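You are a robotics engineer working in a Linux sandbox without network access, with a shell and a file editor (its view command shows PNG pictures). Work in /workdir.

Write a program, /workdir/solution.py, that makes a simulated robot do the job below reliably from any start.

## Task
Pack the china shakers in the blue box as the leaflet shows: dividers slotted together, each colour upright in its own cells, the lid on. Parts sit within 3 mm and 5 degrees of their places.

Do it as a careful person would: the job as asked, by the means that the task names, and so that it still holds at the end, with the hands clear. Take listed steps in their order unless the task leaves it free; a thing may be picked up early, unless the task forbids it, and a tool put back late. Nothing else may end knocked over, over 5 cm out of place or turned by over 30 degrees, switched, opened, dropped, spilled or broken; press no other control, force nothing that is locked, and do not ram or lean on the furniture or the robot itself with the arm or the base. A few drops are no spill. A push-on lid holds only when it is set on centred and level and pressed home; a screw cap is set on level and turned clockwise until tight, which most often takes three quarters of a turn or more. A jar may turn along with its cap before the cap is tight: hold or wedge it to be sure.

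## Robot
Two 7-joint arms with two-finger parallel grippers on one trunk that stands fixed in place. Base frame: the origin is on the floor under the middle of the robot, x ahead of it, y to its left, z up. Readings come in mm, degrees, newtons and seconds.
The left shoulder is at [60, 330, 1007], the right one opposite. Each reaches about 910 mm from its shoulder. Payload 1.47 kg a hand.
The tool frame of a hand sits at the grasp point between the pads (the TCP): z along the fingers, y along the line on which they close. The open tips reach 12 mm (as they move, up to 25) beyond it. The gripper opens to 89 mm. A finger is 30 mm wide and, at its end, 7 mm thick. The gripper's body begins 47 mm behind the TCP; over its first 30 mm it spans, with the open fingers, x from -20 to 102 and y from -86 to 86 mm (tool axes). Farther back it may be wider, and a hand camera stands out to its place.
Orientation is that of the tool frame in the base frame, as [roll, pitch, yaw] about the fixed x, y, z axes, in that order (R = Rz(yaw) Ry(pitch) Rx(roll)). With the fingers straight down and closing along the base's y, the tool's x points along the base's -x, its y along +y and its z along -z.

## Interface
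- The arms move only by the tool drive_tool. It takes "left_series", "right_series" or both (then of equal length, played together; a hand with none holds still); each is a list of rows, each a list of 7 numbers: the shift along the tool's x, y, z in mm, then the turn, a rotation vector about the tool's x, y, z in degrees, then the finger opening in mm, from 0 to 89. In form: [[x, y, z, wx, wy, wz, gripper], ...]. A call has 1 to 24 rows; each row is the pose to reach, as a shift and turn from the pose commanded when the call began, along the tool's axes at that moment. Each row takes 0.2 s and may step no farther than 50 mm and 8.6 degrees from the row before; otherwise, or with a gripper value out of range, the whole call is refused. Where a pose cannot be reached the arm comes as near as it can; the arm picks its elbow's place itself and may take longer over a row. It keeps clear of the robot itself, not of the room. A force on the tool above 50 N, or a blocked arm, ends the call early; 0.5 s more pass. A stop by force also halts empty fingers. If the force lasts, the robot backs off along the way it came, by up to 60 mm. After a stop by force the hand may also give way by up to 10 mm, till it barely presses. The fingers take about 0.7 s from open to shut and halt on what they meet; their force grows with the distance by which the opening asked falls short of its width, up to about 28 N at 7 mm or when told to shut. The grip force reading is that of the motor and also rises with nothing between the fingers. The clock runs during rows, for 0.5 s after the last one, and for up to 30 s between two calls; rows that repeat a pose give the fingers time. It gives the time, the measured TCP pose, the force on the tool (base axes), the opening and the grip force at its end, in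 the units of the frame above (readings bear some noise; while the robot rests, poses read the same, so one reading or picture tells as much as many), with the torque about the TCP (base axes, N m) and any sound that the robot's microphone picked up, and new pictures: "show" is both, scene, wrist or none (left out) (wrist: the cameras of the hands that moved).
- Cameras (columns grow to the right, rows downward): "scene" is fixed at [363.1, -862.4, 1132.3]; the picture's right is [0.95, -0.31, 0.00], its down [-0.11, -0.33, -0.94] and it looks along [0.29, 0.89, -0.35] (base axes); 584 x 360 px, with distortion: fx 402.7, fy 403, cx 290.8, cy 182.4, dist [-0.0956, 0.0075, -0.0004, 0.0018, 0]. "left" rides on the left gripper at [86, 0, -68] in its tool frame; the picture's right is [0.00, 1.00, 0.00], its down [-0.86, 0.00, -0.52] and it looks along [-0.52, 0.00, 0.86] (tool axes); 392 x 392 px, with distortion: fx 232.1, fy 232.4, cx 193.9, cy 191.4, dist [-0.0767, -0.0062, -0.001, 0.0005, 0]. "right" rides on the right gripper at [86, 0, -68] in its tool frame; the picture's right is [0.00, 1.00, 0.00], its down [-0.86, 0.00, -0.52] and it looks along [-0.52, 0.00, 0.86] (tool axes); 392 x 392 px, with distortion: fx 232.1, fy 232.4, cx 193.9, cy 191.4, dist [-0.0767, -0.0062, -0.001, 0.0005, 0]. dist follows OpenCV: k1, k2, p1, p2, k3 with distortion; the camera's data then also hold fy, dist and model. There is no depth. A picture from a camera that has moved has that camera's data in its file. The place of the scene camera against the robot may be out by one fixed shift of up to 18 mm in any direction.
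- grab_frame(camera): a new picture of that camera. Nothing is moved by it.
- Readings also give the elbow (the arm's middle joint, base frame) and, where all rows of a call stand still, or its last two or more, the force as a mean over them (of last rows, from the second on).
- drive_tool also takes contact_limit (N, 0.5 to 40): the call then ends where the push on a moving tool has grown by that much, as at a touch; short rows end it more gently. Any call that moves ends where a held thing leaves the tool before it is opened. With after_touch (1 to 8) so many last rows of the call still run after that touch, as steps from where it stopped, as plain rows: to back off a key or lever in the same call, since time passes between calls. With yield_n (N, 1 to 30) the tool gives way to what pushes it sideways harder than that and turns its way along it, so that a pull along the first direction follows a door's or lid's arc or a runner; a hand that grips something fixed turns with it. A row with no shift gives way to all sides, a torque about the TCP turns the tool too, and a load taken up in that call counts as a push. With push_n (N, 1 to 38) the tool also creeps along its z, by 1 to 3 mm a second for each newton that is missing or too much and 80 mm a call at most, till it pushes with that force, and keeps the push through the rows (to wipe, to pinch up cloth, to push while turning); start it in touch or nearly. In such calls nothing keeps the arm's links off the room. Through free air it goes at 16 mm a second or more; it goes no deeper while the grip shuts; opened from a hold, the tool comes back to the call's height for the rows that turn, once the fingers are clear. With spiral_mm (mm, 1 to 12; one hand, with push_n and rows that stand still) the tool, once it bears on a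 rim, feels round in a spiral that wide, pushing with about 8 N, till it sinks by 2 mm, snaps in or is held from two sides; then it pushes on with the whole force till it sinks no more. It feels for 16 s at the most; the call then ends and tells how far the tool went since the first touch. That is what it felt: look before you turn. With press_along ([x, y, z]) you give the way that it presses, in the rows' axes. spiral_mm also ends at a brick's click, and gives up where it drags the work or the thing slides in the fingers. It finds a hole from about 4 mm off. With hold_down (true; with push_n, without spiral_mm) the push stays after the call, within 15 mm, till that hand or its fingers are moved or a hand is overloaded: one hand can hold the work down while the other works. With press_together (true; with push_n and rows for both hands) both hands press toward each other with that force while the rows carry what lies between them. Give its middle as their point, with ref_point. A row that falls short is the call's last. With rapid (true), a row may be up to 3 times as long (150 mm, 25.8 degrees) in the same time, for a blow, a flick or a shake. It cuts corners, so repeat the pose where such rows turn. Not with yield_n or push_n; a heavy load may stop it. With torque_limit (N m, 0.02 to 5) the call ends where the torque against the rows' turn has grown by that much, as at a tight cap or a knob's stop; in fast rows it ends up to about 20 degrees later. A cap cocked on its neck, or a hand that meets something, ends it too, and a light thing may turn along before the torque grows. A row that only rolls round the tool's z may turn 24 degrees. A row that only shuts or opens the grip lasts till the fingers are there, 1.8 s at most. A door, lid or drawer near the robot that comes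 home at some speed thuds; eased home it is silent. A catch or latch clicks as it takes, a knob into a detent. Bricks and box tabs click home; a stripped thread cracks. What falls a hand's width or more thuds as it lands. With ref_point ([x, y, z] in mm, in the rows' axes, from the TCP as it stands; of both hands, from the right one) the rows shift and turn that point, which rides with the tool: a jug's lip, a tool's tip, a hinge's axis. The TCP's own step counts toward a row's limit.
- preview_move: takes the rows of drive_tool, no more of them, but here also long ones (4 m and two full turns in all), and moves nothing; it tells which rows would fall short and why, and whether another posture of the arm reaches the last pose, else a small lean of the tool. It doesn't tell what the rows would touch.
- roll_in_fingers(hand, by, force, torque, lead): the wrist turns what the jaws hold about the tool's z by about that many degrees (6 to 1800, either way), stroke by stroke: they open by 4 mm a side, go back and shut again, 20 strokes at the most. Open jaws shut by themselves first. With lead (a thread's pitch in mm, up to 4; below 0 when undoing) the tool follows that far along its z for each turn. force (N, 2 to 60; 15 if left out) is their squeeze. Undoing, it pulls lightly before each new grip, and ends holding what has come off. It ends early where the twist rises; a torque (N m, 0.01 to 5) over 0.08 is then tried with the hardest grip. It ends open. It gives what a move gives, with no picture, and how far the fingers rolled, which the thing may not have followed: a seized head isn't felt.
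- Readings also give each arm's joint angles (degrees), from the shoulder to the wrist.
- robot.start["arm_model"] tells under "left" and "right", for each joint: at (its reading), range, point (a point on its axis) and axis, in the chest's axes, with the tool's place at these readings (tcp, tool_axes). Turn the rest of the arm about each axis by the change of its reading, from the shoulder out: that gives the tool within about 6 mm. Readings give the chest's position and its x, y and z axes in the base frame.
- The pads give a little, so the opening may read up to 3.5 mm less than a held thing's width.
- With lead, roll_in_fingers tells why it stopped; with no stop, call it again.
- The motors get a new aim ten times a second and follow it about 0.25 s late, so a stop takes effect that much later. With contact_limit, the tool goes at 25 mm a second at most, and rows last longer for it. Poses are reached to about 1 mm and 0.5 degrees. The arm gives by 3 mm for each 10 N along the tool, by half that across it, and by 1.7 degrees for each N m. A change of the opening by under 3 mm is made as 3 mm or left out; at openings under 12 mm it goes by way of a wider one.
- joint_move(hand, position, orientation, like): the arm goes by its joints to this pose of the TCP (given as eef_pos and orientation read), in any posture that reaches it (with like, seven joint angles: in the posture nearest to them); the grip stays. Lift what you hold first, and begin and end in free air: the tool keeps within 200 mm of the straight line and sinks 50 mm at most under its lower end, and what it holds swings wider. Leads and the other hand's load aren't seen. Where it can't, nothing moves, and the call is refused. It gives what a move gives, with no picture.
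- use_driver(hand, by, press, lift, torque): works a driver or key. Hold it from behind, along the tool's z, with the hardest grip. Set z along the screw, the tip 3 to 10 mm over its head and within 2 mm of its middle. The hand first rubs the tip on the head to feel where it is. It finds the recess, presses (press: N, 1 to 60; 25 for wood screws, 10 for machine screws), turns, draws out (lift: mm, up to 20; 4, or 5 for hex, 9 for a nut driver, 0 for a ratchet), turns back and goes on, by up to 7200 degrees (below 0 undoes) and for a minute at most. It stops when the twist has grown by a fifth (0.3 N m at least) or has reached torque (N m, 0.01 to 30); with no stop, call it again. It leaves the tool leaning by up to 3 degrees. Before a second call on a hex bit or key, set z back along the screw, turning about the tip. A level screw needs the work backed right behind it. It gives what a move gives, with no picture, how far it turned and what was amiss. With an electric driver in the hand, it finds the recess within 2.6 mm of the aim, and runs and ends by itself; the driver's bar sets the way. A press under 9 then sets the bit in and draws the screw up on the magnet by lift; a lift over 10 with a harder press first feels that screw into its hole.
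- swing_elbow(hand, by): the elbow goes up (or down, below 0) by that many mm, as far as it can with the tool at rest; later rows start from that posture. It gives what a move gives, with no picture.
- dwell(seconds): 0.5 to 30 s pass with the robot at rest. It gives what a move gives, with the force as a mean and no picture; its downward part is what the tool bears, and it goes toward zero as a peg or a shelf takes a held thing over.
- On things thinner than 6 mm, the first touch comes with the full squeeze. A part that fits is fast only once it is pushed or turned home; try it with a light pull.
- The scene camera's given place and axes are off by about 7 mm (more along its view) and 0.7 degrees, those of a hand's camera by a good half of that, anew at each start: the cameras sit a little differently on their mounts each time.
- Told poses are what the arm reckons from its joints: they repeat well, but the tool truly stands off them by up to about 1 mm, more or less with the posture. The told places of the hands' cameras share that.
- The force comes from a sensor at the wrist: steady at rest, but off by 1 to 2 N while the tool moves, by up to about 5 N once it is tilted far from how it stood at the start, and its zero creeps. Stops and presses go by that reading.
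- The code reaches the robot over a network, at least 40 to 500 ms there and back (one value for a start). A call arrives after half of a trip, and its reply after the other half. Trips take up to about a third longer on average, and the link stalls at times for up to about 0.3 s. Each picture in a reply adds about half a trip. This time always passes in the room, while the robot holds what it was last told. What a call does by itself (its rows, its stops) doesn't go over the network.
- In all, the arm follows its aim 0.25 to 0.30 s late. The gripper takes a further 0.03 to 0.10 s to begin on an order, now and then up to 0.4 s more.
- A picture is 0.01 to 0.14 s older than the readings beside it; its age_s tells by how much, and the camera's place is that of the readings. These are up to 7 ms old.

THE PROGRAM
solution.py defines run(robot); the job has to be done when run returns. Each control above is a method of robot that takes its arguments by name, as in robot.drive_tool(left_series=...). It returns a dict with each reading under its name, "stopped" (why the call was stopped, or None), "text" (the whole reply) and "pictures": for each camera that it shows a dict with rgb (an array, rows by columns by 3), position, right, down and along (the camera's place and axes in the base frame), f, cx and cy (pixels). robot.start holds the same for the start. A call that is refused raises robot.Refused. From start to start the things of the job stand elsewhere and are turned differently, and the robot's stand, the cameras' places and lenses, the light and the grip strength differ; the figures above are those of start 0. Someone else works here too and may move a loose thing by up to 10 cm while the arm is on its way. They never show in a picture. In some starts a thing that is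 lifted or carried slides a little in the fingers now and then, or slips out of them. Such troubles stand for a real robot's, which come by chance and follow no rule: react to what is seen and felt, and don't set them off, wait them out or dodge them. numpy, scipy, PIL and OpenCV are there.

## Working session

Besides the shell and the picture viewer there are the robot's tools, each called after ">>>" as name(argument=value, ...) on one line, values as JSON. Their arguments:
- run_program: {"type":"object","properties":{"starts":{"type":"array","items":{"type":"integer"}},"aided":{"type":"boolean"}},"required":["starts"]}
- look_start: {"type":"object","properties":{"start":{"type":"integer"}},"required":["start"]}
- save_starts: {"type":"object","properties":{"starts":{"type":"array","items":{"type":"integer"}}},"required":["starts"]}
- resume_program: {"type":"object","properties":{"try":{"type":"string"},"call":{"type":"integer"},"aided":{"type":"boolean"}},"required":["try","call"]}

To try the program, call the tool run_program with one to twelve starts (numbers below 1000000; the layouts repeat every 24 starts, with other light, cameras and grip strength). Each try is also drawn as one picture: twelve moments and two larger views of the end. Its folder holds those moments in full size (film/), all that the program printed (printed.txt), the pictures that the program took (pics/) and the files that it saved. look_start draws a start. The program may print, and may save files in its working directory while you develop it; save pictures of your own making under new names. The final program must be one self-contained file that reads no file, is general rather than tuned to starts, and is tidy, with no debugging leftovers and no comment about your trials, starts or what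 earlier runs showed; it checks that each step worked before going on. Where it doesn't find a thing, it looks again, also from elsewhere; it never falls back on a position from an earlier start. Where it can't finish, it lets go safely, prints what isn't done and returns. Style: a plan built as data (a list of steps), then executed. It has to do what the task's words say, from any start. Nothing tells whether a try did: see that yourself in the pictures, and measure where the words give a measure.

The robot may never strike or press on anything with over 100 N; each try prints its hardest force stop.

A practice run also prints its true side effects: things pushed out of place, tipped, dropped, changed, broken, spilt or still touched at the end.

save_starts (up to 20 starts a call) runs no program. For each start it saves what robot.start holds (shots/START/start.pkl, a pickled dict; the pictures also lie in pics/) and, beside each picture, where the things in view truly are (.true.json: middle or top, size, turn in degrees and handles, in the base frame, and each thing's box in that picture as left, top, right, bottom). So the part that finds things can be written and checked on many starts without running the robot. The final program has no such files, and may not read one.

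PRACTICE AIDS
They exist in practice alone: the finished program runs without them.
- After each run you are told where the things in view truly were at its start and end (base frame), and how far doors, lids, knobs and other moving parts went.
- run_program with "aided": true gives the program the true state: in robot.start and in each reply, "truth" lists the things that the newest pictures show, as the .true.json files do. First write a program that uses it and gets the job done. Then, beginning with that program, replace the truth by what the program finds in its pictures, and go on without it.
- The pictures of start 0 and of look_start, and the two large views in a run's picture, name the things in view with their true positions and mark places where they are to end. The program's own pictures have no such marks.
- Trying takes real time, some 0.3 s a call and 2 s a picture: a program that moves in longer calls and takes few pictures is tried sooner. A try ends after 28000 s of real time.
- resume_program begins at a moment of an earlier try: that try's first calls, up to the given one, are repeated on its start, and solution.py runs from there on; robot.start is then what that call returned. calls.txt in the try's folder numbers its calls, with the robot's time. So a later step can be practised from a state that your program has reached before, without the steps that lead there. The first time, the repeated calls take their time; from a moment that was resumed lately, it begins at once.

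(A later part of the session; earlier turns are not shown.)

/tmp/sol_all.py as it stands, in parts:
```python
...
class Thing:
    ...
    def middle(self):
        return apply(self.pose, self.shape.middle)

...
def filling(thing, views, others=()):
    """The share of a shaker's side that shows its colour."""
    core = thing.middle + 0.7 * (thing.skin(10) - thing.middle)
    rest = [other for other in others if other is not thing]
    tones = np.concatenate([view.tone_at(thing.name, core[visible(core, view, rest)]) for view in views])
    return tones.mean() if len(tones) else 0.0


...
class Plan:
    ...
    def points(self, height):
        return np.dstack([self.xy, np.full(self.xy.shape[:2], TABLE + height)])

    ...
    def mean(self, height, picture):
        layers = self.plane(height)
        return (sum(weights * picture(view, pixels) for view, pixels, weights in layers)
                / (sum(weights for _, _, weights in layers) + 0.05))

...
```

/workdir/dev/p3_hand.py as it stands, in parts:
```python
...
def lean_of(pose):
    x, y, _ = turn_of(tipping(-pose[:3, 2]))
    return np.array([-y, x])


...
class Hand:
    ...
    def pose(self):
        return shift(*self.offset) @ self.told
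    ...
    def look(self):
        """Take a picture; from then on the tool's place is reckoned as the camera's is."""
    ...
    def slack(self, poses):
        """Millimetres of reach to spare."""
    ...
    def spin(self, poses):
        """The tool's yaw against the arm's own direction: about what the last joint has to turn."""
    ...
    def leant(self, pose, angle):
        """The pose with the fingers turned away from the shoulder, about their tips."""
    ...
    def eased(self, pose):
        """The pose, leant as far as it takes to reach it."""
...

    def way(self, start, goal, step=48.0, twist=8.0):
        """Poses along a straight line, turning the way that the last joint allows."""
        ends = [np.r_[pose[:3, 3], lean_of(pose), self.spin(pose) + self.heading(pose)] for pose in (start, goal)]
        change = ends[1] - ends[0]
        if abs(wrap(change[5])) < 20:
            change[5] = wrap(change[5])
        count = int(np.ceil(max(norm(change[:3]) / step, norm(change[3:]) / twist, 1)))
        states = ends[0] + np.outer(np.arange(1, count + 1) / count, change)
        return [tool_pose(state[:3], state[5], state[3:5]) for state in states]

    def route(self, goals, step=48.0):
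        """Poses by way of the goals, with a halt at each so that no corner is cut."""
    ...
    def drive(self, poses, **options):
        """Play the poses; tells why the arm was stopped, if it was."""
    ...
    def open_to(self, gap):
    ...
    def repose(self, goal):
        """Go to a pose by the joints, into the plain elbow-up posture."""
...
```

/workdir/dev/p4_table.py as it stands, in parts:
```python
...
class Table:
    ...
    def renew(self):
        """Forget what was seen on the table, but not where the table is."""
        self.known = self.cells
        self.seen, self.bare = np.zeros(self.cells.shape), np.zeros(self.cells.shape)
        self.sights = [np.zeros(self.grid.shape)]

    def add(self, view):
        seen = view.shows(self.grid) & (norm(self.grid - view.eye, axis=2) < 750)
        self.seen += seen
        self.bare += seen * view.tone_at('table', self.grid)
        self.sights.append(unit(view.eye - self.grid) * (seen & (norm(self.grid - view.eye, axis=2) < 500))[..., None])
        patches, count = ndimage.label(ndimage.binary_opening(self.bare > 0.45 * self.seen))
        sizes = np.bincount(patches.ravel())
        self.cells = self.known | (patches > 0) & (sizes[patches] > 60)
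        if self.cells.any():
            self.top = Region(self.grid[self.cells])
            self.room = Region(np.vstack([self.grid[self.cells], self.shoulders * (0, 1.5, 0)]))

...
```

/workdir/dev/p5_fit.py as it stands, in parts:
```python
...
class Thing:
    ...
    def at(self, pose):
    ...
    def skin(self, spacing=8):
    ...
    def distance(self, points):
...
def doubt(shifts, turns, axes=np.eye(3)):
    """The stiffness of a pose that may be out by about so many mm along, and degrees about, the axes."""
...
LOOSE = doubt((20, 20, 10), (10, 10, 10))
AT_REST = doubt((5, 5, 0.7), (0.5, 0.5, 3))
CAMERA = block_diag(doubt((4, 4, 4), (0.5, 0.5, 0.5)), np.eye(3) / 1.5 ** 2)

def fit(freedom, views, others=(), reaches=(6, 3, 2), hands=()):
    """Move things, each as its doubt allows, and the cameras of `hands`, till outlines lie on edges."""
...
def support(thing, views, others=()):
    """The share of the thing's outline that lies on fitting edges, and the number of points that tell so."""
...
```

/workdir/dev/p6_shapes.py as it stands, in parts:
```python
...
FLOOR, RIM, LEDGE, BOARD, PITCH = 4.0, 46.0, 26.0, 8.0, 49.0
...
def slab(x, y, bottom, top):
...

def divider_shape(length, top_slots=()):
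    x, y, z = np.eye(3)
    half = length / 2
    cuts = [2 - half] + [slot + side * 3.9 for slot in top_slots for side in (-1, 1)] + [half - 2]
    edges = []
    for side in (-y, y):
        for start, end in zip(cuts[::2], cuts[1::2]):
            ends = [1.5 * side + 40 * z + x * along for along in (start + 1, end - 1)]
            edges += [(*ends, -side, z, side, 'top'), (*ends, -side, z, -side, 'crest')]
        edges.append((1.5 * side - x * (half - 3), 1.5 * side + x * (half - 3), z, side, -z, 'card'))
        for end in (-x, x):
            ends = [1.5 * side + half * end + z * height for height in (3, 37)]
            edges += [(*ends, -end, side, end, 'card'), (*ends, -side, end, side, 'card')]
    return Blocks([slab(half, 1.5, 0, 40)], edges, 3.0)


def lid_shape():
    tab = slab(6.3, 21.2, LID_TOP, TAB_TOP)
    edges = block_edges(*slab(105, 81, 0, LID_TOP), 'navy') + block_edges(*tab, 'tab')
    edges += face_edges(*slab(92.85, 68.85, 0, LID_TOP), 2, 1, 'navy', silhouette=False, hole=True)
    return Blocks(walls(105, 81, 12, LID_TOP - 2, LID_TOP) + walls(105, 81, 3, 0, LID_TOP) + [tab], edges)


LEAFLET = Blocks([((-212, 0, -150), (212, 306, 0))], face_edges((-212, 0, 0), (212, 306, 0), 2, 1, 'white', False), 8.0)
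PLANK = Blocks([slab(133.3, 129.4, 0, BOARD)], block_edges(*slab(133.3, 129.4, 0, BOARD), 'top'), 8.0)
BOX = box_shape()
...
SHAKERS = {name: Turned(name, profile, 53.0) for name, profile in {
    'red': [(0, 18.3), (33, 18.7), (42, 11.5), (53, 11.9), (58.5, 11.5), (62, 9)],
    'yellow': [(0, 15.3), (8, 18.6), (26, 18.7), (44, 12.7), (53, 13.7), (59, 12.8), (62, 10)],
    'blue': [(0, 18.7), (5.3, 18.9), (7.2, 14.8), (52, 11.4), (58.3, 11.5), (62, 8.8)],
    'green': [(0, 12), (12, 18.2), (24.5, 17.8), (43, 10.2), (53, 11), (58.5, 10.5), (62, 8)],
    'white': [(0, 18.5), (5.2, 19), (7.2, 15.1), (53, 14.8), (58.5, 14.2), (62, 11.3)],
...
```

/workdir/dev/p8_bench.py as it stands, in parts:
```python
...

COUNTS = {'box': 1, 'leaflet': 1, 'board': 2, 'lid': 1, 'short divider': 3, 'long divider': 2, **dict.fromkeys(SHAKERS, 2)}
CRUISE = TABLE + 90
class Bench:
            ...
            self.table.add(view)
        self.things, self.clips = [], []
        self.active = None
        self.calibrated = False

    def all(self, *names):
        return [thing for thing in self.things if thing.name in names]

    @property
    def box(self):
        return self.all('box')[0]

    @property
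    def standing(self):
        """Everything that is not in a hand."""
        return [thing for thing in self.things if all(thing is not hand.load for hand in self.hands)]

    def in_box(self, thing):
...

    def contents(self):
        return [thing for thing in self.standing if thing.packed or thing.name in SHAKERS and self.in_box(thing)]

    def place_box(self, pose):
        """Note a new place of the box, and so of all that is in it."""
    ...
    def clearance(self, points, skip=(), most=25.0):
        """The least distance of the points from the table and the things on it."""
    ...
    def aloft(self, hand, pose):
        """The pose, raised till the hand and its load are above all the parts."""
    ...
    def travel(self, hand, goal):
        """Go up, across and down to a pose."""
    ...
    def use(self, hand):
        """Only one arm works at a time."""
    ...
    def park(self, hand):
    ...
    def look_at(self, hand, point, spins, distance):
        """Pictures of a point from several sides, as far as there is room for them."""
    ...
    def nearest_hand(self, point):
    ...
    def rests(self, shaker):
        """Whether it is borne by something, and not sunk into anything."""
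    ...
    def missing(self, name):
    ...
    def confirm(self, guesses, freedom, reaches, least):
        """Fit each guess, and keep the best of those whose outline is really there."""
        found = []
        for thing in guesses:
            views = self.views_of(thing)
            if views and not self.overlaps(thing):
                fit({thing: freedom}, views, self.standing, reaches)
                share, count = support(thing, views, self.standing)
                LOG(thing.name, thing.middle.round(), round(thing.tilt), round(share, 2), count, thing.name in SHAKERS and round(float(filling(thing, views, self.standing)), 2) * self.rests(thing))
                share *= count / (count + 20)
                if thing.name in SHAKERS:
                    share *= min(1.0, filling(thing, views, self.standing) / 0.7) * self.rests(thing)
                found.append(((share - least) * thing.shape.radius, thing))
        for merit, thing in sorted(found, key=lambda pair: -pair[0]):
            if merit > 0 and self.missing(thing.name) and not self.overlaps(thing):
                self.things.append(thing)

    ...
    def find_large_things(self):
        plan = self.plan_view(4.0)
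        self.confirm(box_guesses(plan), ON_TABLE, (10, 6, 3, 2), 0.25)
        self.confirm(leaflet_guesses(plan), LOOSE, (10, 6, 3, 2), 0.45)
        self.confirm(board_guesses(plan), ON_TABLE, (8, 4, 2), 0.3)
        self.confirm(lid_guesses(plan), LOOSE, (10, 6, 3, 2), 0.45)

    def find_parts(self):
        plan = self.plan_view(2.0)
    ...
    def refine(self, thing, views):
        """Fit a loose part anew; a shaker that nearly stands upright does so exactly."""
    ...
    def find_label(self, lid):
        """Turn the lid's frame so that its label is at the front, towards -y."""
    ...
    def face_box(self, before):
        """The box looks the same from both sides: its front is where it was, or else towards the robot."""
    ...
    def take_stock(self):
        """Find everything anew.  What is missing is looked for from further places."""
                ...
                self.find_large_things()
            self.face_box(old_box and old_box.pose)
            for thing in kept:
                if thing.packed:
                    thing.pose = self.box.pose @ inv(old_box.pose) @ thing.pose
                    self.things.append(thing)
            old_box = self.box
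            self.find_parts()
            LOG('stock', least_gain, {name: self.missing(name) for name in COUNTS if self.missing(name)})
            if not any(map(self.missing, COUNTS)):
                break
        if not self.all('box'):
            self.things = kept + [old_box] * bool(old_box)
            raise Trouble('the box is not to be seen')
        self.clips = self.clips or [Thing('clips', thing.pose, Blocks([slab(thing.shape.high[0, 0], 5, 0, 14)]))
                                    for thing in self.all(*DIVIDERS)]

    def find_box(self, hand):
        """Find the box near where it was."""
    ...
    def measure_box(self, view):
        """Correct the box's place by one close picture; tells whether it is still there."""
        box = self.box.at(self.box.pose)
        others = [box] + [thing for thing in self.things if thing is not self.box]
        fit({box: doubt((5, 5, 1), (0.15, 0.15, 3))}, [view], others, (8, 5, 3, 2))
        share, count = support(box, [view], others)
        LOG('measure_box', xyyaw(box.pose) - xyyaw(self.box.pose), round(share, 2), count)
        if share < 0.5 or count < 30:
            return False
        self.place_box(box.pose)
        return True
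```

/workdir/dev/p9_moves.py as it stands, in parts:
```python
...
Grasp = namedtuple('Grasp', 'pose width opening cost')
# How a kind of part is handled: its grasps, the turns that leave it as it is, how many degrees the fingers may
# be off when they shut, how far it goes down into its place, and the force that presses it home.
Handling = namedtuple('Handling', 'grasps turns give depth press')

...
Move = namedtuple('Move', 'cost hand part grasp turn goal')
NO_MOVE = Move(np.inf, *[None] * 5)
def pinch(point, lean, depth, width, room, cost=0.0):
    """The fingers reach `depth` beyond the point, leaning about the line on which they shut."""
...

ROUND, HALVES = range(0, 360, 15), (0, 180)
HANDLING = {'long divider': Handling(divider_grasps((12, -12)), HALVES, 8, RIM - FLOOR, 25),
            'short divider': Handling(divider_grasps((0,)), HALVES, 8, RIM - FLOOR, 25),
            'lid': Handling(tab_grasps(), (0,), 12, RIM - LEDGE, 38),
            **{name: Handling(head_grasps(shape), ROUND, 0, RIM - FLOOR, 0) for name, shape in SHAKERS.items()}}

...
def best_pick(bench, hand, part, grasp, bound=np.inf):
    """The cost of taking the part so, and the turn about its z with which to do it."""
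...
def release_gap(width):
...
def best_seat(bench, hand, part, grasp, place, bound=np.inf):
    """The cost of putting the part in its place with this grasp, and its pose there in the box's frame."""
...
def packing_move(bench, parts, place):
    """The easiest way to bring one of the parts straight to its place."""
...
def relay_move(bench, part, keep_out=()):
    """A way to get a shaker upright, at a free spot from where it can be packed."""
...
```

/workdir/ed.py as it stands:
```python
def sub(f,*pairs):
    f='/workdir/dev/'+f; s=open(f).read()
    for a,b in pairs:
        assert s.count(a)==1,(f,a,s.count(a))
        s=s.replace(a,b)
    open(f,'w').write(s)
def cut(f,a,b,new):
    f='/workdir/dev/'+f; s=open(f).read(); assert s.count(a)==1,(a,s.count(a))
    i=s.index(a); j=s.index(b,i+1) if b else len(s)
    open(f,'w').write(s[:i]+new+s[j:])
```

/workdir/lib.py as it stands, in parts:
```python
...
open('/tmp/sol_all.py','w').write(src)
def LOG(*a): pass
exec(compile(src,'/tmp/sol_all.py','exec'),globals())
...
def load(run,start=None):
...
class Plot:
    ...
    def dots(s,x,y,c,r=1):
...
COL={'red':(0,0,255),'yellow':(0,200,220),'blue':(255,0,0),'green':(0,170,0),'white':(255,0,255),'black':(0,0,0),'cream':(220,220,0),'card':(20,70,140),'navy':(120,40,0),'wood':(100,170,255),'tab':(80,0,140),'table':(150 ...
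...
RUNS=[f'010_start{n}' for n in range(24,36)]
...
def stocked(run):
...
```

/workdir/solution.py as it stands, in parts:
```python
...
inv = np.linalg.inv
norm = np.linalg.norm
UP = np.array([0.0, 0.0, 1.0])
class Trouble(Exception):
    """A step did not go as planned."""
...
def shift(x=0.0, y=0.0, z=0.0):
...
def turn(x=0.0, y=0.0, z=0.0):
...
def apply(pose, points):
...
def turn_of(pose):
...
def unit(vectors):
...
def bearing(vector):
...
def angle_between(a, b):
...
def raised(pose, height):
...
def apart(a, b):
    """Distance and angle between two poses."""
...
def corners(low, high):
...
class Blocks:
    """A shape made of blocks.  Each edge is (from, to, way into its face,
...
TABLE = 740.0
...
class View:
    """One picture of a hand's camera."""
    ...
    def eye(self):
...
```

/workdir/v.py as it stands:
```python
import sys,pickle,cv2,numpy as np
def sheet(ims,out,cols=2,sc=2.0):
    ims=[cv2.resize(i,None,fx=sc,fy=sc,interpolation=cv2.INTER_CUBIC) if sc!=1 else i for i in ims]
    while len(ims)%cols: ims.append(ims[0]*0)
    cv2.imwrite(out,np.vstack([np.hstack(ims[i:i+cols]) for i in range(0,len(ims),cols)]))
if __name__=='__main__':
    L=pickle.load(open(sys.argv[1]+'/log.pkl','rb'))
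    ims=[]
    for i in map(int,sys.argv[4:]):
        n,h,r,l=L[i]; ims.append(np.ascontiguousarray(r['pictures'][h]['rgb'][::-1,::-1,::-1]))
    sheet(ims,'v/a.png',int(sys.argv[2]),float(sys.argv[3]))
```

View /workdir/v/a.png

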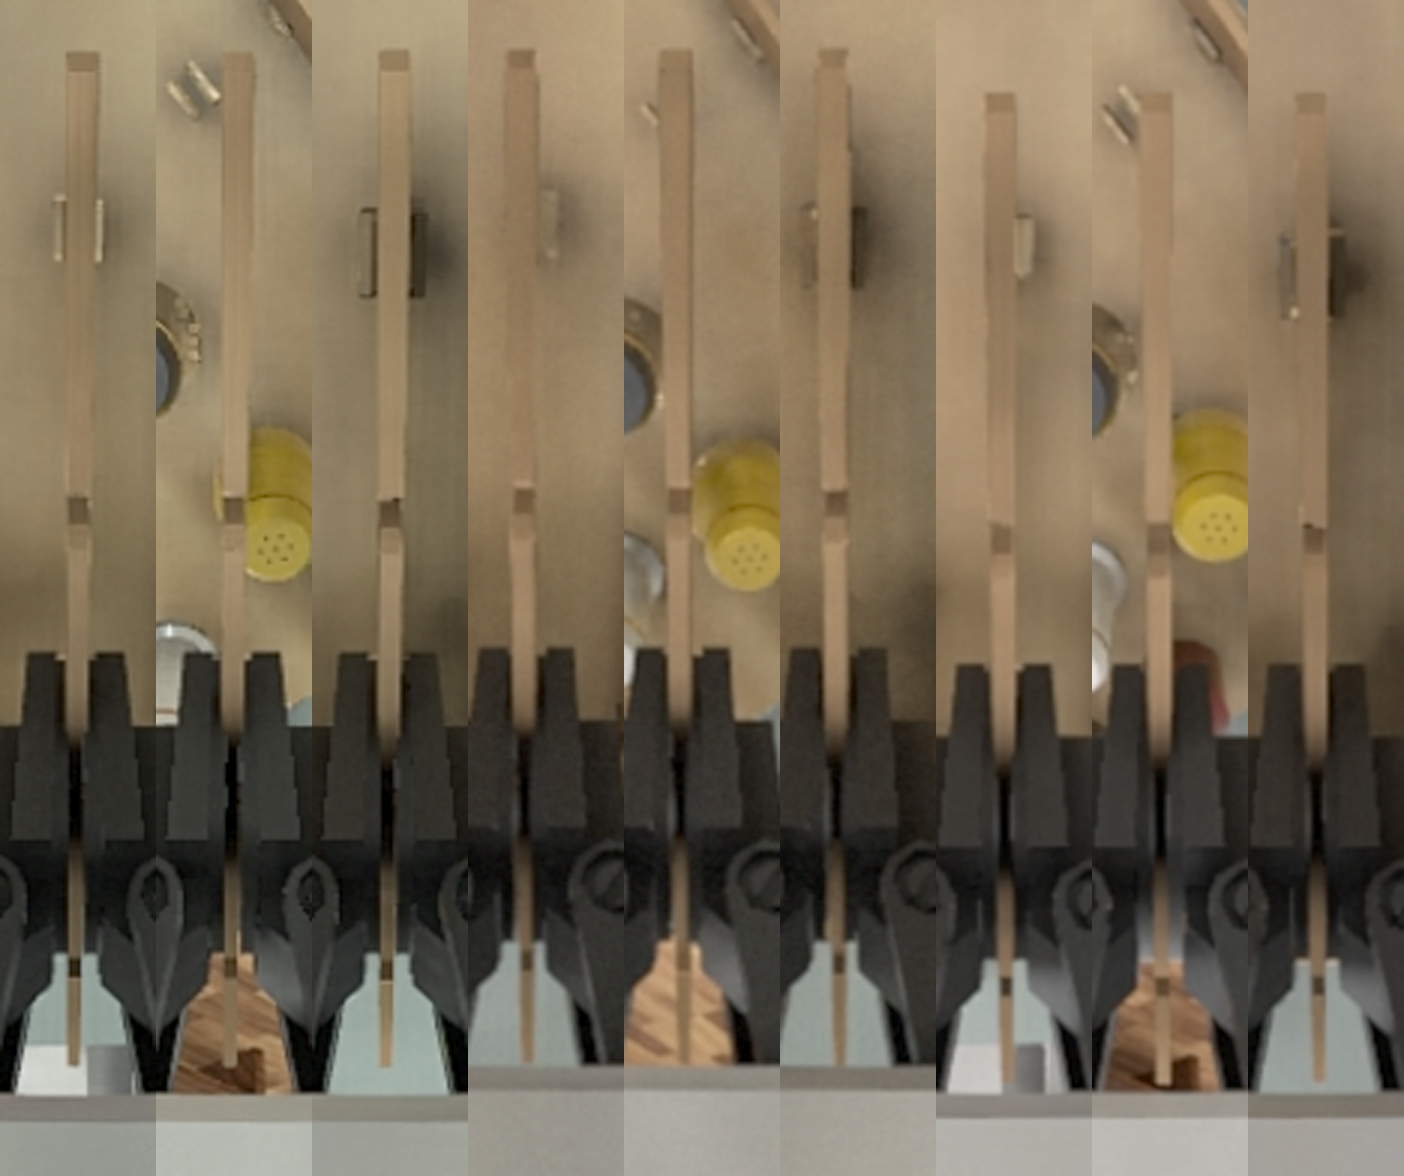

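```bash
cd /workdir && export OMP_NUM_THREADS=1 OPENBLAS_NUM_THREADS=1 && mkdir -p old && mv dev/x*.py old/ && python3 - <<'E'
from ed import *
cut('p6_shapes.py','def divider_shape','def lid_shape','''def divider_shape(length, top_slots=()):
    """A strip of card; its crest is broken by the slots, and bevelled at them and at the ends."""
    x, y, z = np.eye(3)
    half = length / 2
    cuts = [-half] + [slot + side * 1.9 for slot in top_slots for side in (-1, 1)] + [half]
    blocks, edges = [slab(half, 1.5, 0, 38)], []
    for start, end in zip(cuts[::2], cuts[1::2]):
        blocks.append(((start + 2, -1.5, 37), (end - 2, 1.5, 40)))
        for side in (-y, y):
            ends = [1.5 * side + 40 * z + x * along for along in (start + 3, end - 3)]
            edges += [(*ends, -side, z, side, 'top'), (*ends, -side, z, -side, 'crest')]
        for along, inward in ((start, x), (end, -x)):
            ends = [along * x + 38 * z + 1.5 * side for side in (-y, y)]
            edges.append((*ends, inward, unit(z - inward), 0 * x, 'top' if abs(along) == half else 'crest'))
    for side in (-y, y):
        edges.append((1.5 * side - x * (half - 3), 1.5 * side + x * (half - 3), z, side, -z, 'card'))
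        for end in (-x, x):
            ends = [1.5 * side + half * end + z * height for height in (3, 37)]
            edges += [(*ends, -end, side, end, 'card'), (*ends, -side, end, side, 'card')]
    return Blocks(blocks, edges, 3.0)


''')
sub('p3_hand.py',('''    def way(self, start, goal, step=48.0, twist=8.0):''','''    def way(self, start, goal, step=48.0):'''),
 ('norm(change[3:]) / twist, 1)','norm(change[3:]) / min(8, step / 2), 1)'))
sub('p9_moves.py',
('''# be off when they shut, how far it goes down into its place, and the force that presses it home.
Handling = namedtuple('Handling', 'grasps turns give depth press')''',
'''# be off when they shut, how far it may swing between them, how far it goes down into its place, and the force
# that presses it home.
Handling = namedtuple('Handling', 'grasps turns give swing depth press')'''),
('''ROUND, HALVES''','''def wall_grasps():
    """Grasps of the box's collar, each at the middle of a cell."""
    walls = [(x, 75.5, 0) for x in (-24.5, 24.5, -73.5, 73.5)] + [(y, 99.5, 90) for y in (0, -49, 49)]
    grasps = [(pinch((along, out, RIM - 6), lean, 8 - abs(lean) / 4, 3, 5.5, abs(along) / 30), yaw)
              for along, out, yaw in walls for lean in (-12, 0, 12)]
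    return [grasp._replace(pose=turn(z=yaw) @ grasp.pose @ turn(z=side)) for grasp, yaw in grasps for side in HALVES]


ROUND, HALVES'''),
('HALVES, 8, RIM - FLOOR, 25),\n            \'short','HALVES, 8, 0.3, RIM - FLOOR, 8),\n            \'short'),
('(0,)), HALVES, 8, RIM - FLOOR, 25)','(0,)), HALVES, 8, 0.3, RIM - FLOOR, 20)'),
("(0,), 12, RIM - LEDGE, 38),","(0,), 12, 1, RIM - LEDGE, 38),\n            'box': Handling(wall_grasps(), HALVES, 0, 0, 0, 0),"),
('ROUND, 0, RIM - FLOOR, 0)','ROUND, 0, 3, RIM - FLOOR, 4)'),
)
open('dev/p9_moves.py','a').write('''

def takers(bench, part):
    """Each hand and grasp with which the part can be reached, and the strain of that."""
    handling = HANDLING[part.name]
    holders = [(hand, inv(hand.grip), 0.0) for hand in bench.hands if hand.load is part]
    return holders or [(hand, grasp.pose, hand.strain(np.array(
        [hand.leant(part.pose @ turn(z=angle) @ grasp.pose, give) for angle in handling.turns for give in (0, handling.give)])).min())
        for hand in bench.hands for grasp in handling.grasps]


def awkwardness(bench, poses, steps):
    """How hard it is for the arms to do the steps with the box in each of these poses."""
    total = np.zeros(len(poses))
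    for name, place in steps:
        handling, parts = HANDLING[name], bench.loose(name)
        if name in SHAKERS:
            hand = bench.nearest_hand(np.mean([part.middle for part in bench.loose(*SHAKERS) or [bench.box]], axis=0))
            total += (np.maximum(norm((poses @ place)[:, :2, 3] - hand.shoulder[:2], axis=1) - 740, 0) / 45) ** 3
            continue
        worst = np.zeros(len(poses))
        for part in parts:
            ways = [strain + hand.strain(raised(poses @ place @ turn(z=angle) @ grasp, handling.depth + 3))
                    for hand, grasp, strain in takers(bench, part) if strain < np.inf for angle in handling.turns]
            worst = np.maximum(worst, np.min(ways or [np.zeros(len(poses))], axis=0))
        total += worst
    return total


def box_way(bench, steps):
    """The poses by which to slide the box to a better place, if it pays, and the shakers that are in the way."""
    box = bench.box
    changes = np.array(list(itertools.product(range(-160, 161, 16), range(-160, 161, 16), range(-48, 49, 12))))

    def moved(change):
        return shift(*change[:2]) @ box.pose @ turn(z=change[2])

    def gaps(pose):
        return np.array([box.at(pose).distance(points).min() for points in skins] + [bench.table.top.depth(apply(pose, feet)).min()])

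    costs = awkwardness(bench, np.array([moved(change) for change in changes]), steps)
    costs += 4 * changes.any(1) + norm(changes[:, :2], axis=1) / 16 + np.abs(changes[:, 2]) / 12
    others = [thing for thing in bench.standing if thing is not box and thing not in bench.contents()]
    skins = [points[points[:, 2] < points[:, 2].min() + RIM] for points in (thing.skin(10) for thing in others)]
    feet = corners(BOX.low.min(0), BOX.high.max(0))
    needed = np.array([10 if thing.name in SHAKERS else 0 for thing in others] + [0])
    needed = np.maximum(needed, np.minimum(gaps(box.pose) - 1, 8))
    best = np.inf, [], []
    for k in np.argsort(costs)[:1500]:
        if costs[k] >= best[0]:
            break
        if not changes[k].any():
            return [], []
        blocked = np.zeros(len(needed), bool)
        for part in (1, 0.5, 0.75, 0.25, 0):
            blocked |= gaps(moved(part * changes[k])) < needed
            in_way = [thing for thing, hit in zip(others, blocked) if hit]
            cost = costs[k] + sum((2 + 3 * (thing.tilt < 25)) if thing.name in SHAKERS else np.inf for thing in in_way)
            if blocked[-1] or cost >= best[0]:
                break
        else:
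            count = int(np.abs(changes[k]).max() / 3)
            best = cost, [moved(changes[k] * part) for part in np.linspace(0, 1, count + 1)], in_way
    return best[1:]


def sliding_move(bench, way):
    """The easiest way to take the box by its collar and lead it along the way."""
    best = NO_MOVE
    for hand, grasp in itertools.product(bench.hands, HANDLING['box'].grasps):
        take, angle = (np.inf, None) if hand.load else best_pick(bench, hand, bench.box, grasp, best.cost)
        if angle is not None:
            poses = np.array(way) @ turn(z=angle) @ grasp.pose
            cost = take + hand.strain(poses).max() + (hand is not bench.active)
            if cost < best.cost and all(bench.clearance(hand.skin(pose, 3), [bench.box] + bench.contents()) > 2 for pose in poses[::5]):
                best = Move(cost, hand, bench.box, grasp, angle, way[-1])
    return best
''')
sub('p8_bench.py',('''    @property
    def box(self):''','''    def loose(self, *names):
        return [thing for thing in self.all(*names) if not thing.packed]

    @property
    def box(self):'''))
E
cat > dev/p9x_job.py <<'E'


# --------------------------------------------------------------------------
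# Handling the parts
# --------------------------------------------------------------------------

def ease(hand, goal, step, force):
    """Go gently to a pose; tells whether something was touched on the way."""
    stopped = hand.drive(hand.route([goal], step), contact_limit=force)
    LOG('ease', stopped, (hand.pose[:3, 3] - goal[:3, 3]), round(apart(hand.pose, goal)[1], 1), 'F', hand.force, 'gap', hand.gap)
    return bool(stopped)


def sight(bench, hand, part):
    """Correct a part's place by a close picture; tells whether it is still there."""
    view = hand.look()
    if part is bench.box:
        return bench.measure_box(view)
    before = part.pose
    fit({part: ASKEW if part.tilt > 2 else AT_REST}, [view], bench.standing, (8, 5, 3, 2))
    share, count = support(part, [view], bench.standing)
    LOG('sight', part.name, part.middle - apply(before, part.shape.middle), round(apart(before, part.pose)[1], 1), round(share, 2), count, TRUTH(part), view=view)
    if share > 0.4 and count > 10:
        return True
    part.pose = before
    return False


def holds(hand):
    return hand.gap > 1.5


def check_grip(bench, hand):
    """Take a picture, and find from it how the load lies in the fingers now."""
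    view, part = hand.look(), hand.load
    if not holds(hand):
        raise Trouble(f'the {part.name} has slipped from the fingers')
    fit({part: doubt((1.5, 0.4, 2), (0.7, HANDLING[part.name].swing, 0.5), hand.pose[:3, :3])}, [view], (), (6, 4, 2))
    share, count = support(part, [view])
    change = inv(hand.pose) @ part.pose @ inv(hand.grip)
    LOG('grip', part.name, change[:3, 3], turn_of(change), round(share, 2), count, TRUTH(part), view=view)
    if share > 0.35:
        hand.grip = inv(hand.pose) @ part.pose
    part.pose = hand.pose @ hand.grip
    return view


def clasp(bench, move):
    """Come down on a part and shut the fingers; gives the part's pose between them."""
    hand, part, grasp = move.hand, move.part, move.grasp

    def tool(height):
        return hand.eased(raised(part.pose @ turn(z=move.turn) @ grasp.pose, height))

    LOG('clasp', hand.side, part.name, part.middle, round(part.tilt), 'lean', lean_of(tool(0)), 'spin', round(hand.spin(tool(0))), 'cost', round(move.cost, 1))
    bench.use(hand)
    hand.order = grasp.opening
    bench.travel(hand, tool(60))
    for height in (28, 0):
        if not sight(bench, hand, part):
            raise Trouble(f'the {part.name} is no longer where it was')
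        if ease(hand, tool(height), 6 if height else 4, 5):
            raise Trouble(f'something is in the way over the {part.name}')
    if not sight(bench, hand, part):
        raise Trouble(f'the {part.name} is no longer where it was')
    if apart(hand.pose, tool(0))[0] > 1.5:
        ease(hand, tool(0), 2, 5)
    error = inv(hand.pose) @ part.pose @ turn(z=move.turn) @ grasp.pose
    hand.open_to(0)
    LOG('shut', hand.gap, round(grasp.width, 1), error[:3, 3], turn_of(error), 'F', hand.force, 'J', np.round(hand.joints))
    if not holds(hand) or abs(hand.gap - grasp.width) > 5:
        hand.open_to(grasp.opening)
        raise Trouble(f'the fingers did not shut on the {part.name} as they should')
    return shift(error[0, 3], 0, error[2, 3]) @ turn(y=turn_of(error)[1]) @ inv(grasp.pose)


def take(bench, move):
    hand, part = move.hand, move.part
    hand.grip = clasp(bench, move)
    hand.load, part.packed = part, False
    hand.move(hand.eased(raised(hand.pose, 16)), step=4)
    LOG('lifted', hand.gap, hand.force)
    hand.move(bench.aloft(hand, hand.pose), step=16)
    check_grip(bench, hand)


def let_go(hand):
    """Open the fingers and draw them up clear of the part."""
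    if hand.load:
        hand.load.pose = hand.pose @ hand.grip
    hand.open_to(release_gap(hand.gap))
    hand.load = None
    hand.move(hand.eased(raised(hand.pose, 20)), hand.eased(raised(hand.pose, 50)), step=10)


def set_down(bench, hand, goal):
    """Set the load down on the table, in about this pose."""
    bench.travel(hand, hand.eased(raised(goal, 40) @ inv(hand.grip)))
    check_grip(bench, hand)
    touched = ease(hand, hand.eased(raised(goal, 8) @ inv(hand.grip)), 5, 4)
    touched = touched or ease(hand, hand.eased(raised(goal, -12) @ inv(hand.grip)), 1.5, 3)
    if not touched or (hand.pose @ hand.grip)[2, 3] > goal[2, 3] + 12:
        raise Trouble(f'the {hand.load.name} found no footing')
    let_go(hand)


def relay(bench, part, keep_out=()):
    """Move a shaker to where it is easier to take, and upright if that can be done in one go."""
    if part.tilt > 7:
        inspect(bench, part)
    move = relay_move(bench, part, keep_out)
    if not move.hand:
        raise Trouble(f'the {part.name} shaker cannot be got at')
    LOG('relay', part.name, move.goal[:3, 3], round(angle_between(move.goal[:3, 2], UP)))
    take(bench, move)
    set_down(bench, move.hand, move.goal)
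    if part.tilt < 14:
        part.pose = shift(*part.pose[:2, 3], TABLE + BOARD * bench.on_board(part))
    else:
        inspect(bench, part)


def inspect(bench, part):
    """Look closely, from several sides, at a part that does not stand squarely."""
    hand = bench.nearest_hand(part.middle)
    bench.use(hand)
    hand.order = 0.0
    views = bench.look_at(hand, part.middle, (-90, 0, 90), 220)
    before = part.pose
    fit({part: LOOSE}, views, bench.standing, (8, 5))
    bench.refine(part, views)
    share, count = support(part, views, bench.standing)
    LOG('inspect', part.name, part.middle - apply(before, part.shape.middle), round(apart(before, part.pose)[1], 1), round(part.tilt), round(share, 2), count, TRUTH(part), view=views[-1])
    if share < 0.45:
        raise Trouble(f'the {part.name} is no longer where it was')


def slide_box(bench, way):
    """Lead the box over the table by its collar."""
    move = sliding_move(bench, way)
    if not move.hand:
        raise Trouble('the box cannot be taken by its collar')
    hand = move.hand
    grip = clasp(bench, move) @ turn(z=-move.turn)
    tool = inv(bench.box.pose) @ hand.pose
    start = hand.pose
    stopped = hand.drive(hand.way(start, way[0] @ tool, 3) + [pose @ tool for pose in way[1:] + way[-1:]], contact_limit=15)
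    LOG('slid', stopped, hand.force, xyyaw(way[0]), xyyaw(way[-1]))
    bench.place_box(shift(z=start[2, 3] - hand.pose[2, 3]) @ hand.pose @ inv(tool))
    let_go(hand)
    bench.find_box(hand)


def bring_box_in_reach(bench, steps):
    """Slide the box to where the arms can do the steps, if they cannot well do them where it stands."""
    for _ in range(COUNTS['box'] + 2 * len(SHAKERS)):
        way, in_way = box_way(bench, steps)
        LOG('box_way', xyyaw(bench.box.pose), way and xyyaw(way[-1]), [thing.name for thing in in_way])
        if not in_way:
            return slide_box(bench, way) if way else None
        relay(bench, max(in_way, key=lambda thing: thing.tilt), [bench.box.at(pose) for pose in way[::6] + way[-1:]])


def line_up(bench, hand, seat, height):
    """Bring the load over its seat, till a picture shows it there; tells whether the box has stayed in place."""
    for _ in range(4):
        goal = raised(bench.box.pose @ seat, height) @ inv(hand.grip)
        touched = ease(hand, hand.eased(goal), 5, 4)
        if not bench.measure_box(check_grip(bench, hand)):
            return False
        if touched:
            raise Trouble(f'the {hand.load.name} has met something over the box')
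        miss = inv(raised(bench.box.pose @ seat, height)) @ hand.load.pose
        LOG('miss', miss[:3, 3], turn_of(miss))
        if norm(miss[:2, 3]) < 0.7 and norm(turn_of(miss)) < 0.7:
            break
    return True


def lower(bench, hand, seat):
    """Let the load down into its seat, and press it home; tells whether it got there."""
    handling = HANDLING[hand.load.name]
    start = hand.pose
    height = (inv(bench.box.pose @ seat) @ start @ hand.grip)[2, 3]

    def down_to(level, step, force):
        ease(hand, raised(start, level - height), step, force)
        return height + hand.pose[2, 3] - start[2, 3]

    if down_to(handling.depth - 8, 1.2, 6) > handling.depth - 5:
        return False
    down_to(5, 3, handling.press + 2)
    left = down_to(-4 - handling.press / 3, 1.2, handling.press)
    LOG('lowered', round(left, 2))
    return left < 2.5


def insert(bench, hand, place):
    """Bring the load to its place in the box and leave it there."""
    part = hand.load
    depth = HANDLING[part.name].depth
    for offset in ((0, 0), (0, 0), (1.5, 0), (-1.5, 0), (0, 1.5), (0, -1.5)):
        _, seat = best_seat(bench, hand, part, Grasp(inv(hand.grip), hand.gap, 0, 0), place)
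        if seat is None:
            raise Trouble(f'the {part.name} cannot be brought to its place as it is held')
        seat = seat @ shift(*offset)
        hover = bench.aloft(hand, bench.box.pose @ seat @ inv(hand.grip))
        LOG('insert', part.name, offset, 'lean', lean_of(hover), 'spin', round(hand.spin(hover)), 'slack', round(hand.slack(hover)))
        bench.travel(hand, hover)
        if not (bench.measure_box(check_grip(bench, hand)) and line_up(bench, hand, seat, depth + 6)):
            bench.find_box(hand)
        elif lower(bench, hand, seat):
            let_go(hand)
            part.packed = True
            bench.measure_box(hand.look())
            sight(bench, hand, part)
            miss = inv(bench.box.pose @ seat) @ part.pose
            LOG('PLACED', part.name, miss[:3, 3], turn_of(miss), hand.reply['t'])
            return
    raise Trouble(f'the {part.name} does not go into its place')


# --------------------------------------------------------------------------
# The job
# --------------------------------------------------------------------------

Step = namedtuple('Step', 'part place')

ROWS = (('red', 'red', 'yellow', 'yellow'), ('blue', 'blue', 'green', 'green'), ('white', 'white', 'black', 'black'))
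PLAN = [*(Step('long divider', shift(0, y * PITCH, FLOOR)) for y in (0.5, -0.5)),
        *(Step('short divider', shift(x * PITCH, 0, FLOOR) @ turn(z=90)) for x in (-1, 0, 1)),
        *(Step(colour, shift((column - 1.5) * PITCH, (1 - row) * PITCH, FLOOR))
          for row, colours in enumerate(ROWS) for column, colour in enumerate(colours)),
        Step('lid', shift(z=LEDGE))]


def fetch(bench, steps):
    """Get the part for the first of the steps into a hand, and give that hand."""
    name, place = steps[0]
    for _ in range(5):
        parts = bench.loose(name)
        if not parts:
            raise Trouble(f'no {name} is to be seen')
        if name == 'lid':
            inspect(bench, parts[0])
            bench.find_label(parts[0])
        move = packing_move(bench, parts, place)
        if move.hand and name in SHAKERS and move.part.tilt > 7:
            inspect(bench, move.part)
            move = packing_move(bench, parts, place)
        if move.hand:
            take(bench, move)
            return move.hand
        if name in SHAKERS:
            relay(bench, min(parts, key=lambda part: part.tilt))
        else:
            bring_box_in_reach(bench, steps)
    raise Trouble(f'no {name} can be brought to its place')


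def recover(bench):
    """Get clear of whatever went wrong, and look at everything anew."""
    for hand in bench.hands:
        if hand.load and not holds(hand):
            bench.things.remove(hand.load)
            hand.load = None
    if bench.active:
        bench.active.drive(bench.active.route([bench.aloft(bench.active, bench.active.pose)], 12))
    bench.take_stock()


def run(robot):
    bench = Bench(robot)
    for hand in sorted(bench.hands, key=lambda hand: abs(hand.pose[1, 3])):
        hand.order = 0.0
        hand.repose(hand.rest)
        hand.open_to(0)
    bench.take_stock()
    steps, troubles = list(PLAN), 0
    while steps and troubles < 3:
        try:
            holder = next((hand for hand in bench.hands if hand.load), None)
            if len(steps) == len(PLAN):
                bring_box_in_reach(bench, steps)
            insert(bench, holder or fetch(bench, steps), steps[0].place)
            steps.pop(0)
        except Trouble as trouble:
            LOG('TROUBLE', trouble)
            print(trouble)
            troubles += 1
            recover(bench)
    print('left', len(steps))
    bench.park(bench.active)
E
cat > dev/z_debug.py <<'E'


import pickle, time, traceback
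np.set_printoptions(precision=1, suppress=True, linewidth=250)
DBG = dict(out=open('dbg.txt', 'w'), snaps=[], count=0, truth=[], bench=None, t0=time.process_time())
def xyyaw(T): return np.r_[T[:3, 3], bearing(T[:3, 0])]
def LOG(*a, view=None):
    b = DBG['bench']
    tag = ''
    if view is not None:
        tag = f'#{len(DBG["snaps"])} '
        h = view.hand
        DBG['snaps'].append(dict(label=' '.join(map(str, a[:2])), pic=view.number, side=h.side, fix=h.fix, offset=h.offset, gap=view.gap, shade=h.table_shade,
                                 things=[(t.name, t.pose, t.packed, t is h.load) for t in b.things], truth=view.truth))
    print(tag + ' '.join(' '.join(str(x).split()).replace('[ ', '[').replace(' ]', ']') for x in a), file=DBG['out'], flush=True)
def TRUTH(part):
    c = [t for t in DBG['truth'] or [] if t['name'].startswith(part.name) and ('box' not in t['name']) or part.name == 'box' and 'box' in t['name']]
    if not c: return ''
    t = min(c, key=lambda t: norm(np.array(t['centre']) - part.middle))
    return f"true{np.array(t['centre']) - part.middle} t{t.get('tilt')}" + (f" y{(t['yaw'] - xyyaw(part.pose)[3] + 90) % 180 - 90:.1f}" if part.name not in SHAKERS else '')
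_view = View.__init__
def _init(self, hand, picture):
    _view(self, hand, picture); self.number = DBG['count']; self.truth = DBG['truth']
View.__init__ = _init
_bench = Bench.__init__
def _binit(self, robot):
    DBG['bench'] = self; _bench(self, robot)
Bench.__init__ = _binit
class _Robot:
    def __init__(s, r): s.r = r; s.start = r.start; s.Refused = r.Refused
    def __getattr__(s, n):
        f = getattr(s.r, n)
        def call(**k):
            r = f(**k)
            if n == 'grab_frame': DBG['count'] += 1; DBG['truth'] = r.get('truth')
            for l in r.get('text', '').split('\n'):
                if 'sound' in l.lower() or 'heard' in l.lower(): LOG('SOUND', l[:200])
            return r
        return call
_run = run
def run(robot):
    try:
        _run(_Robot(robot))
    except BaseException:
        LOG(traceback.format_exc()); print(traceback.format_exc()[-400:])
    LOG('cpu', round(time.process_time() - DBG['t0']))
    pickle.dump(DBG['snaps'], open('snaps.pkl', 'wb'))
E
python3 - <<'E'
from ed import *
sub('p5_fit.py',("CAMERA = block","ASKEW = doubt((4, 4, 1.5), (2, 2, 3))\nCAMERA = block"))
sub('p8_bench.py',('''    def contents(self):''','''    def on_board(self, thing):
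        return any((np.abs(apply(inv(board.pose), thing.middle)[:2]) < PLANK.high[0, :2]).all() for board in self.all('board'))

    def contents(self):'''),
("round(share, 2), count)\n        if share < 0.5 or","round(share, 2), count, TRUTH(box), view=view)\n        if share < 0.5 or"))
E
sed -i 's/^def LOG(\*a): pass/def LOG(*a,**k): pass\ndef TRUTH(p): return ""/' lib.py
cat > build.sh <<'E'
cd /workdir && cat $(ls dev/p[0-9]*.py | LC_ALL=C sort) dev/z_debug.py > solution.py && python3 -m py_compile solution.py && wc -l solution.py
E
sh build.sh; python3 - <<'E'
from lib import *
for run in RUNS:
    b,T=stocked(run); b.face_box(None); t=time.time()
    poses=np.array([b.box.pose])
    print(run,xyyaw(b.box.pose),[round(float(awkwardness(b,poses,s)[0]),1) for s in (PLAN[:2],PLAN[2:5],PLAN[5:17],PLAN[17:])],end=' ')
    way,inway=box_way(b,PLAN)
    if way: 
        m=sliding_move(b,way)
        print(xyyaw(way[-1])-xyyaw(way[0]),[round(float(awkwardness(b,np.array(way[-1:]),s)[0]),1) for s in (PLAN[:2],PLAN[2:5],PLAN[5:17],PLAN[17:])],[x.name for x in inway],m.hand and m.hand.side,round(m.cost,1),end=' ')
    print(round(time.time()-t,1))
E
```

```text
1935 solution.py
010_start24 [685.01  63.01 739.82 -93.78] [8.4, 1.2, 8.6, inf] [-48. -16.   0.  12.] [4.3, 1.3, 0.2, 3.7] [] left 1.0 0.6
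010_start25 [ 639.02   73.03  740.05 -165.22] [3.4, 1.1, 2.1, 1.9] 0.4
010_start26 [465.03 466.98 740.02 -20.52] [0.6, 2.2, 0.0, 1.9] 0.4
010_start27 [647.    78.95 739.94 -88.37] [3.7, 1.0, 2.4, inf] [-32. -16.   0.   0.] [1.2, 1.0, 0.1, 4.1] [] left 1.0 0.6
010_start28 [ 636.98   84.01  739.99 -165.  ] [1.9, 1.1, 2.8, 1.2] 0.4
010_start29 [656.    79.98 740.02 -30.45] [7.2, 2.1, 3.1, 1.3] [-16. -32.   0.   0.] [2.0, 2.3, 0.3, 1.4] [] right 1.0 0.7
010_start30 [710.97  89.   739.94 -98.91] [inf, 1.7, 38.2, 1.2] [-64. -48.   0.   0.] [3.1, 1.1, 0.7, 1.2] [] left 1.0 0.6
010_start31 [657.99  72.01 739.99 -41.36] [inf, 1.9, 1.9, 0.9] [-16. -16.   0.  12.] [3.1, 2.4, 0.6, 0.5] [] right 1.0 0.7
010_start32 [634.94  94.08 740.09 -58.28] [inf, 1.3, 0.8, 2.3] 11.0
010_start33 [634.98  78.99 739.96 -87.09] [2.3, 1.3, 1.2, 3.8] 0.5
010_start34 [704.03  62.01 739.88 -64.9 ] [inf, 3.6, 12.4, 2.4] [-64. -16.   0. -12.] [2.9, 1.3, 0.2, 2.7] [] left 1.0 0.6
010_start35 [643.98 157.99 740.03 -85.64] [inf, 0.8, 22.4, 1.1] [-32. -32.   0.   0.] [6.8, 0.8, 2.7, 1.1] ['green'] left 1.0 1.7
```

```bash
cd /workdir && export OMP_NUM_THREADS=1 OPENBLAS_NUM_THREADS=1 && cat >> lib.py <<'E'
def planview(b,extra=(),size=520):
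    P=Plot((-560,760),(300,1000),(100,100),size); P.uv=lambda y,x:((760-y)/1320*size*1.6,(1000-x)/1320*size*1.6)
    P.im=np.full((int(size*1.6*700/1320),int(size*1.6),3),255,np.uint8)
    g=b.table.grid[b.table.top.depth(b.table.grid)>0]; P.dots(g[:,1],g[:,0],(215,215,215),3)
    for t in sorted(b.things,key=lambda t:t.name!='board'):
        s=t.skin(6); P.dots(s[:,1],s[:,0],COL.get(t.name,{'board':(150,200,255),'box':(200,100,0),'lid':(100,50,0)}.get(t.name,(60,90,140))),1)
    for t in extra: s=t.skin(12); P.dots(s[:,1],s[:,0],(255,0,255),0)
    return P.im
E
python3 - <<'E'
from lib import *
b,T=stocked('010_start32'); b.face_box(None)
ch=np.array(list(itertools.product(range(-160, 161, 16), range(-160, 161, 16), range(-48, 49, 12))))
poses=np.array([shift(*c[:2])@b.box.pose@turn(z=c[2]) for c in ch])
c=awkwardness(b,poses,PLAN); c+=norm(ch[:,:2],axis=1)/16+abs(ch[:,2])/12
for k in np.argsort(c)[:4]: print(ch[k],c[k])
print([(t.name,round(b.box.distance(t.skin(10)).min())) for t in b.things if b.box.distance(t.skin(10)).min()<40], b.table.top.depth(b.box.skin()).min())
cv2.imwrite('v/a.png',np.vstack([np.hstack([planview(stocked(r)[0],size=480) for r in rr]) for rr in (('010_start32','010_start24'),('010_start35','010_start26'))]))
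E
```

```text
[-32 -16   0] 7.861727035428023
[-32 -32   0] 7.9028915416389935
[-48   0   0] 8.107164137250853
[-32 -16 -12] 8.12173974354495
[('box', -2), ('board', 34)] -6.788252622708399
```

View /workdir/v/a.png

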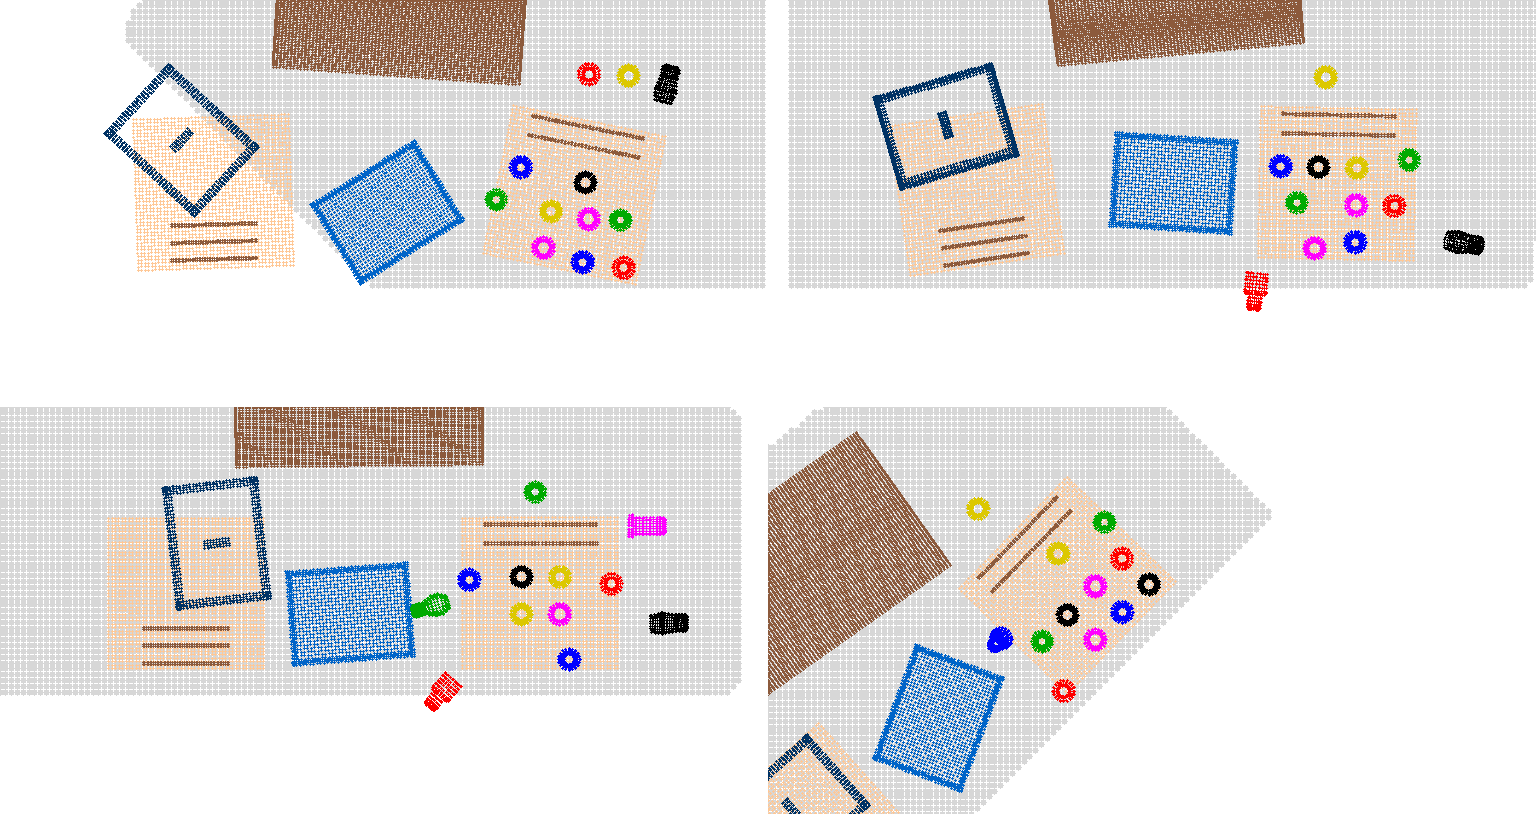

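```bash
cd /workdir && export OMP_NUM_THREADS=1 OPENBLAS_NUM_THREADS=1 && python3 - <<'E'
from ed import *
sub('p4_table.py',('''        self.cells = self.known | (patches > 0) & (sizes[patches] > 60)
        if self.cells.any():''','''        self.extend((patches > 0) & (sizes[patches] > 60))

    def bears(self, thing):
        self.extend((thing.distance(self.grid.reshape(-1, 3) + 2 * UP) < 0).reshape(self.cells.shape))

    def extend(self, cells):
        self.cells = self.cells | cells
        if self.cells.any():'''),
("        self.known = self.cells\n",""))
sub('p8_bench.py',('''(10, 6, 3, 2), 0.45)

    def find_parts''','''(10, 6, 3, 2), 0.45)
        for board in self.all('board'):
            self.table.bears(board)

    def find_parts'''),
('''            raise Trouble('the box is not to be seen')
''','''            raise Trouble('the box is not to be seen')
        for lid in self.loose('lid'):
            if lid in self.standing:
                self.find_label(lid)
'''),
("                LOG(thing.name, thing.middle.round(), round(thing.tilt), round(share, 2), count, thing.name in SHAKERS and round(float(filling(thing, views, self.standing)), 2) * self.rests(thing))\n",""),
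("            LOG('stock', least_gain, {name: self.missing(name) for name in COUNTS if self.missing(name)})","            LOG('stock', least_gain, len(self.views), {name: self.missing(name) for name in COUNTS if self.missing(name)}, self.hands[0].reply['t'])"))
sub('p9_moves.py',("bench.table.top.depth(apply(pose, feet)).min()]","bench.table.top.depth(apply(pose, feet)).min() + 25]"))
sub('p9x_job.py',('''            inspect(bench, parts[0])
            bench.find_label(parts[0])
''','''            inspect(bench, parts[0])
'''),
("    grip = clasp(bench, move) @ turn(z=-move.turn)\n","    clasp(bench, move)\n"))
E
sh build.sh
```

```text
1943 solution.py
```

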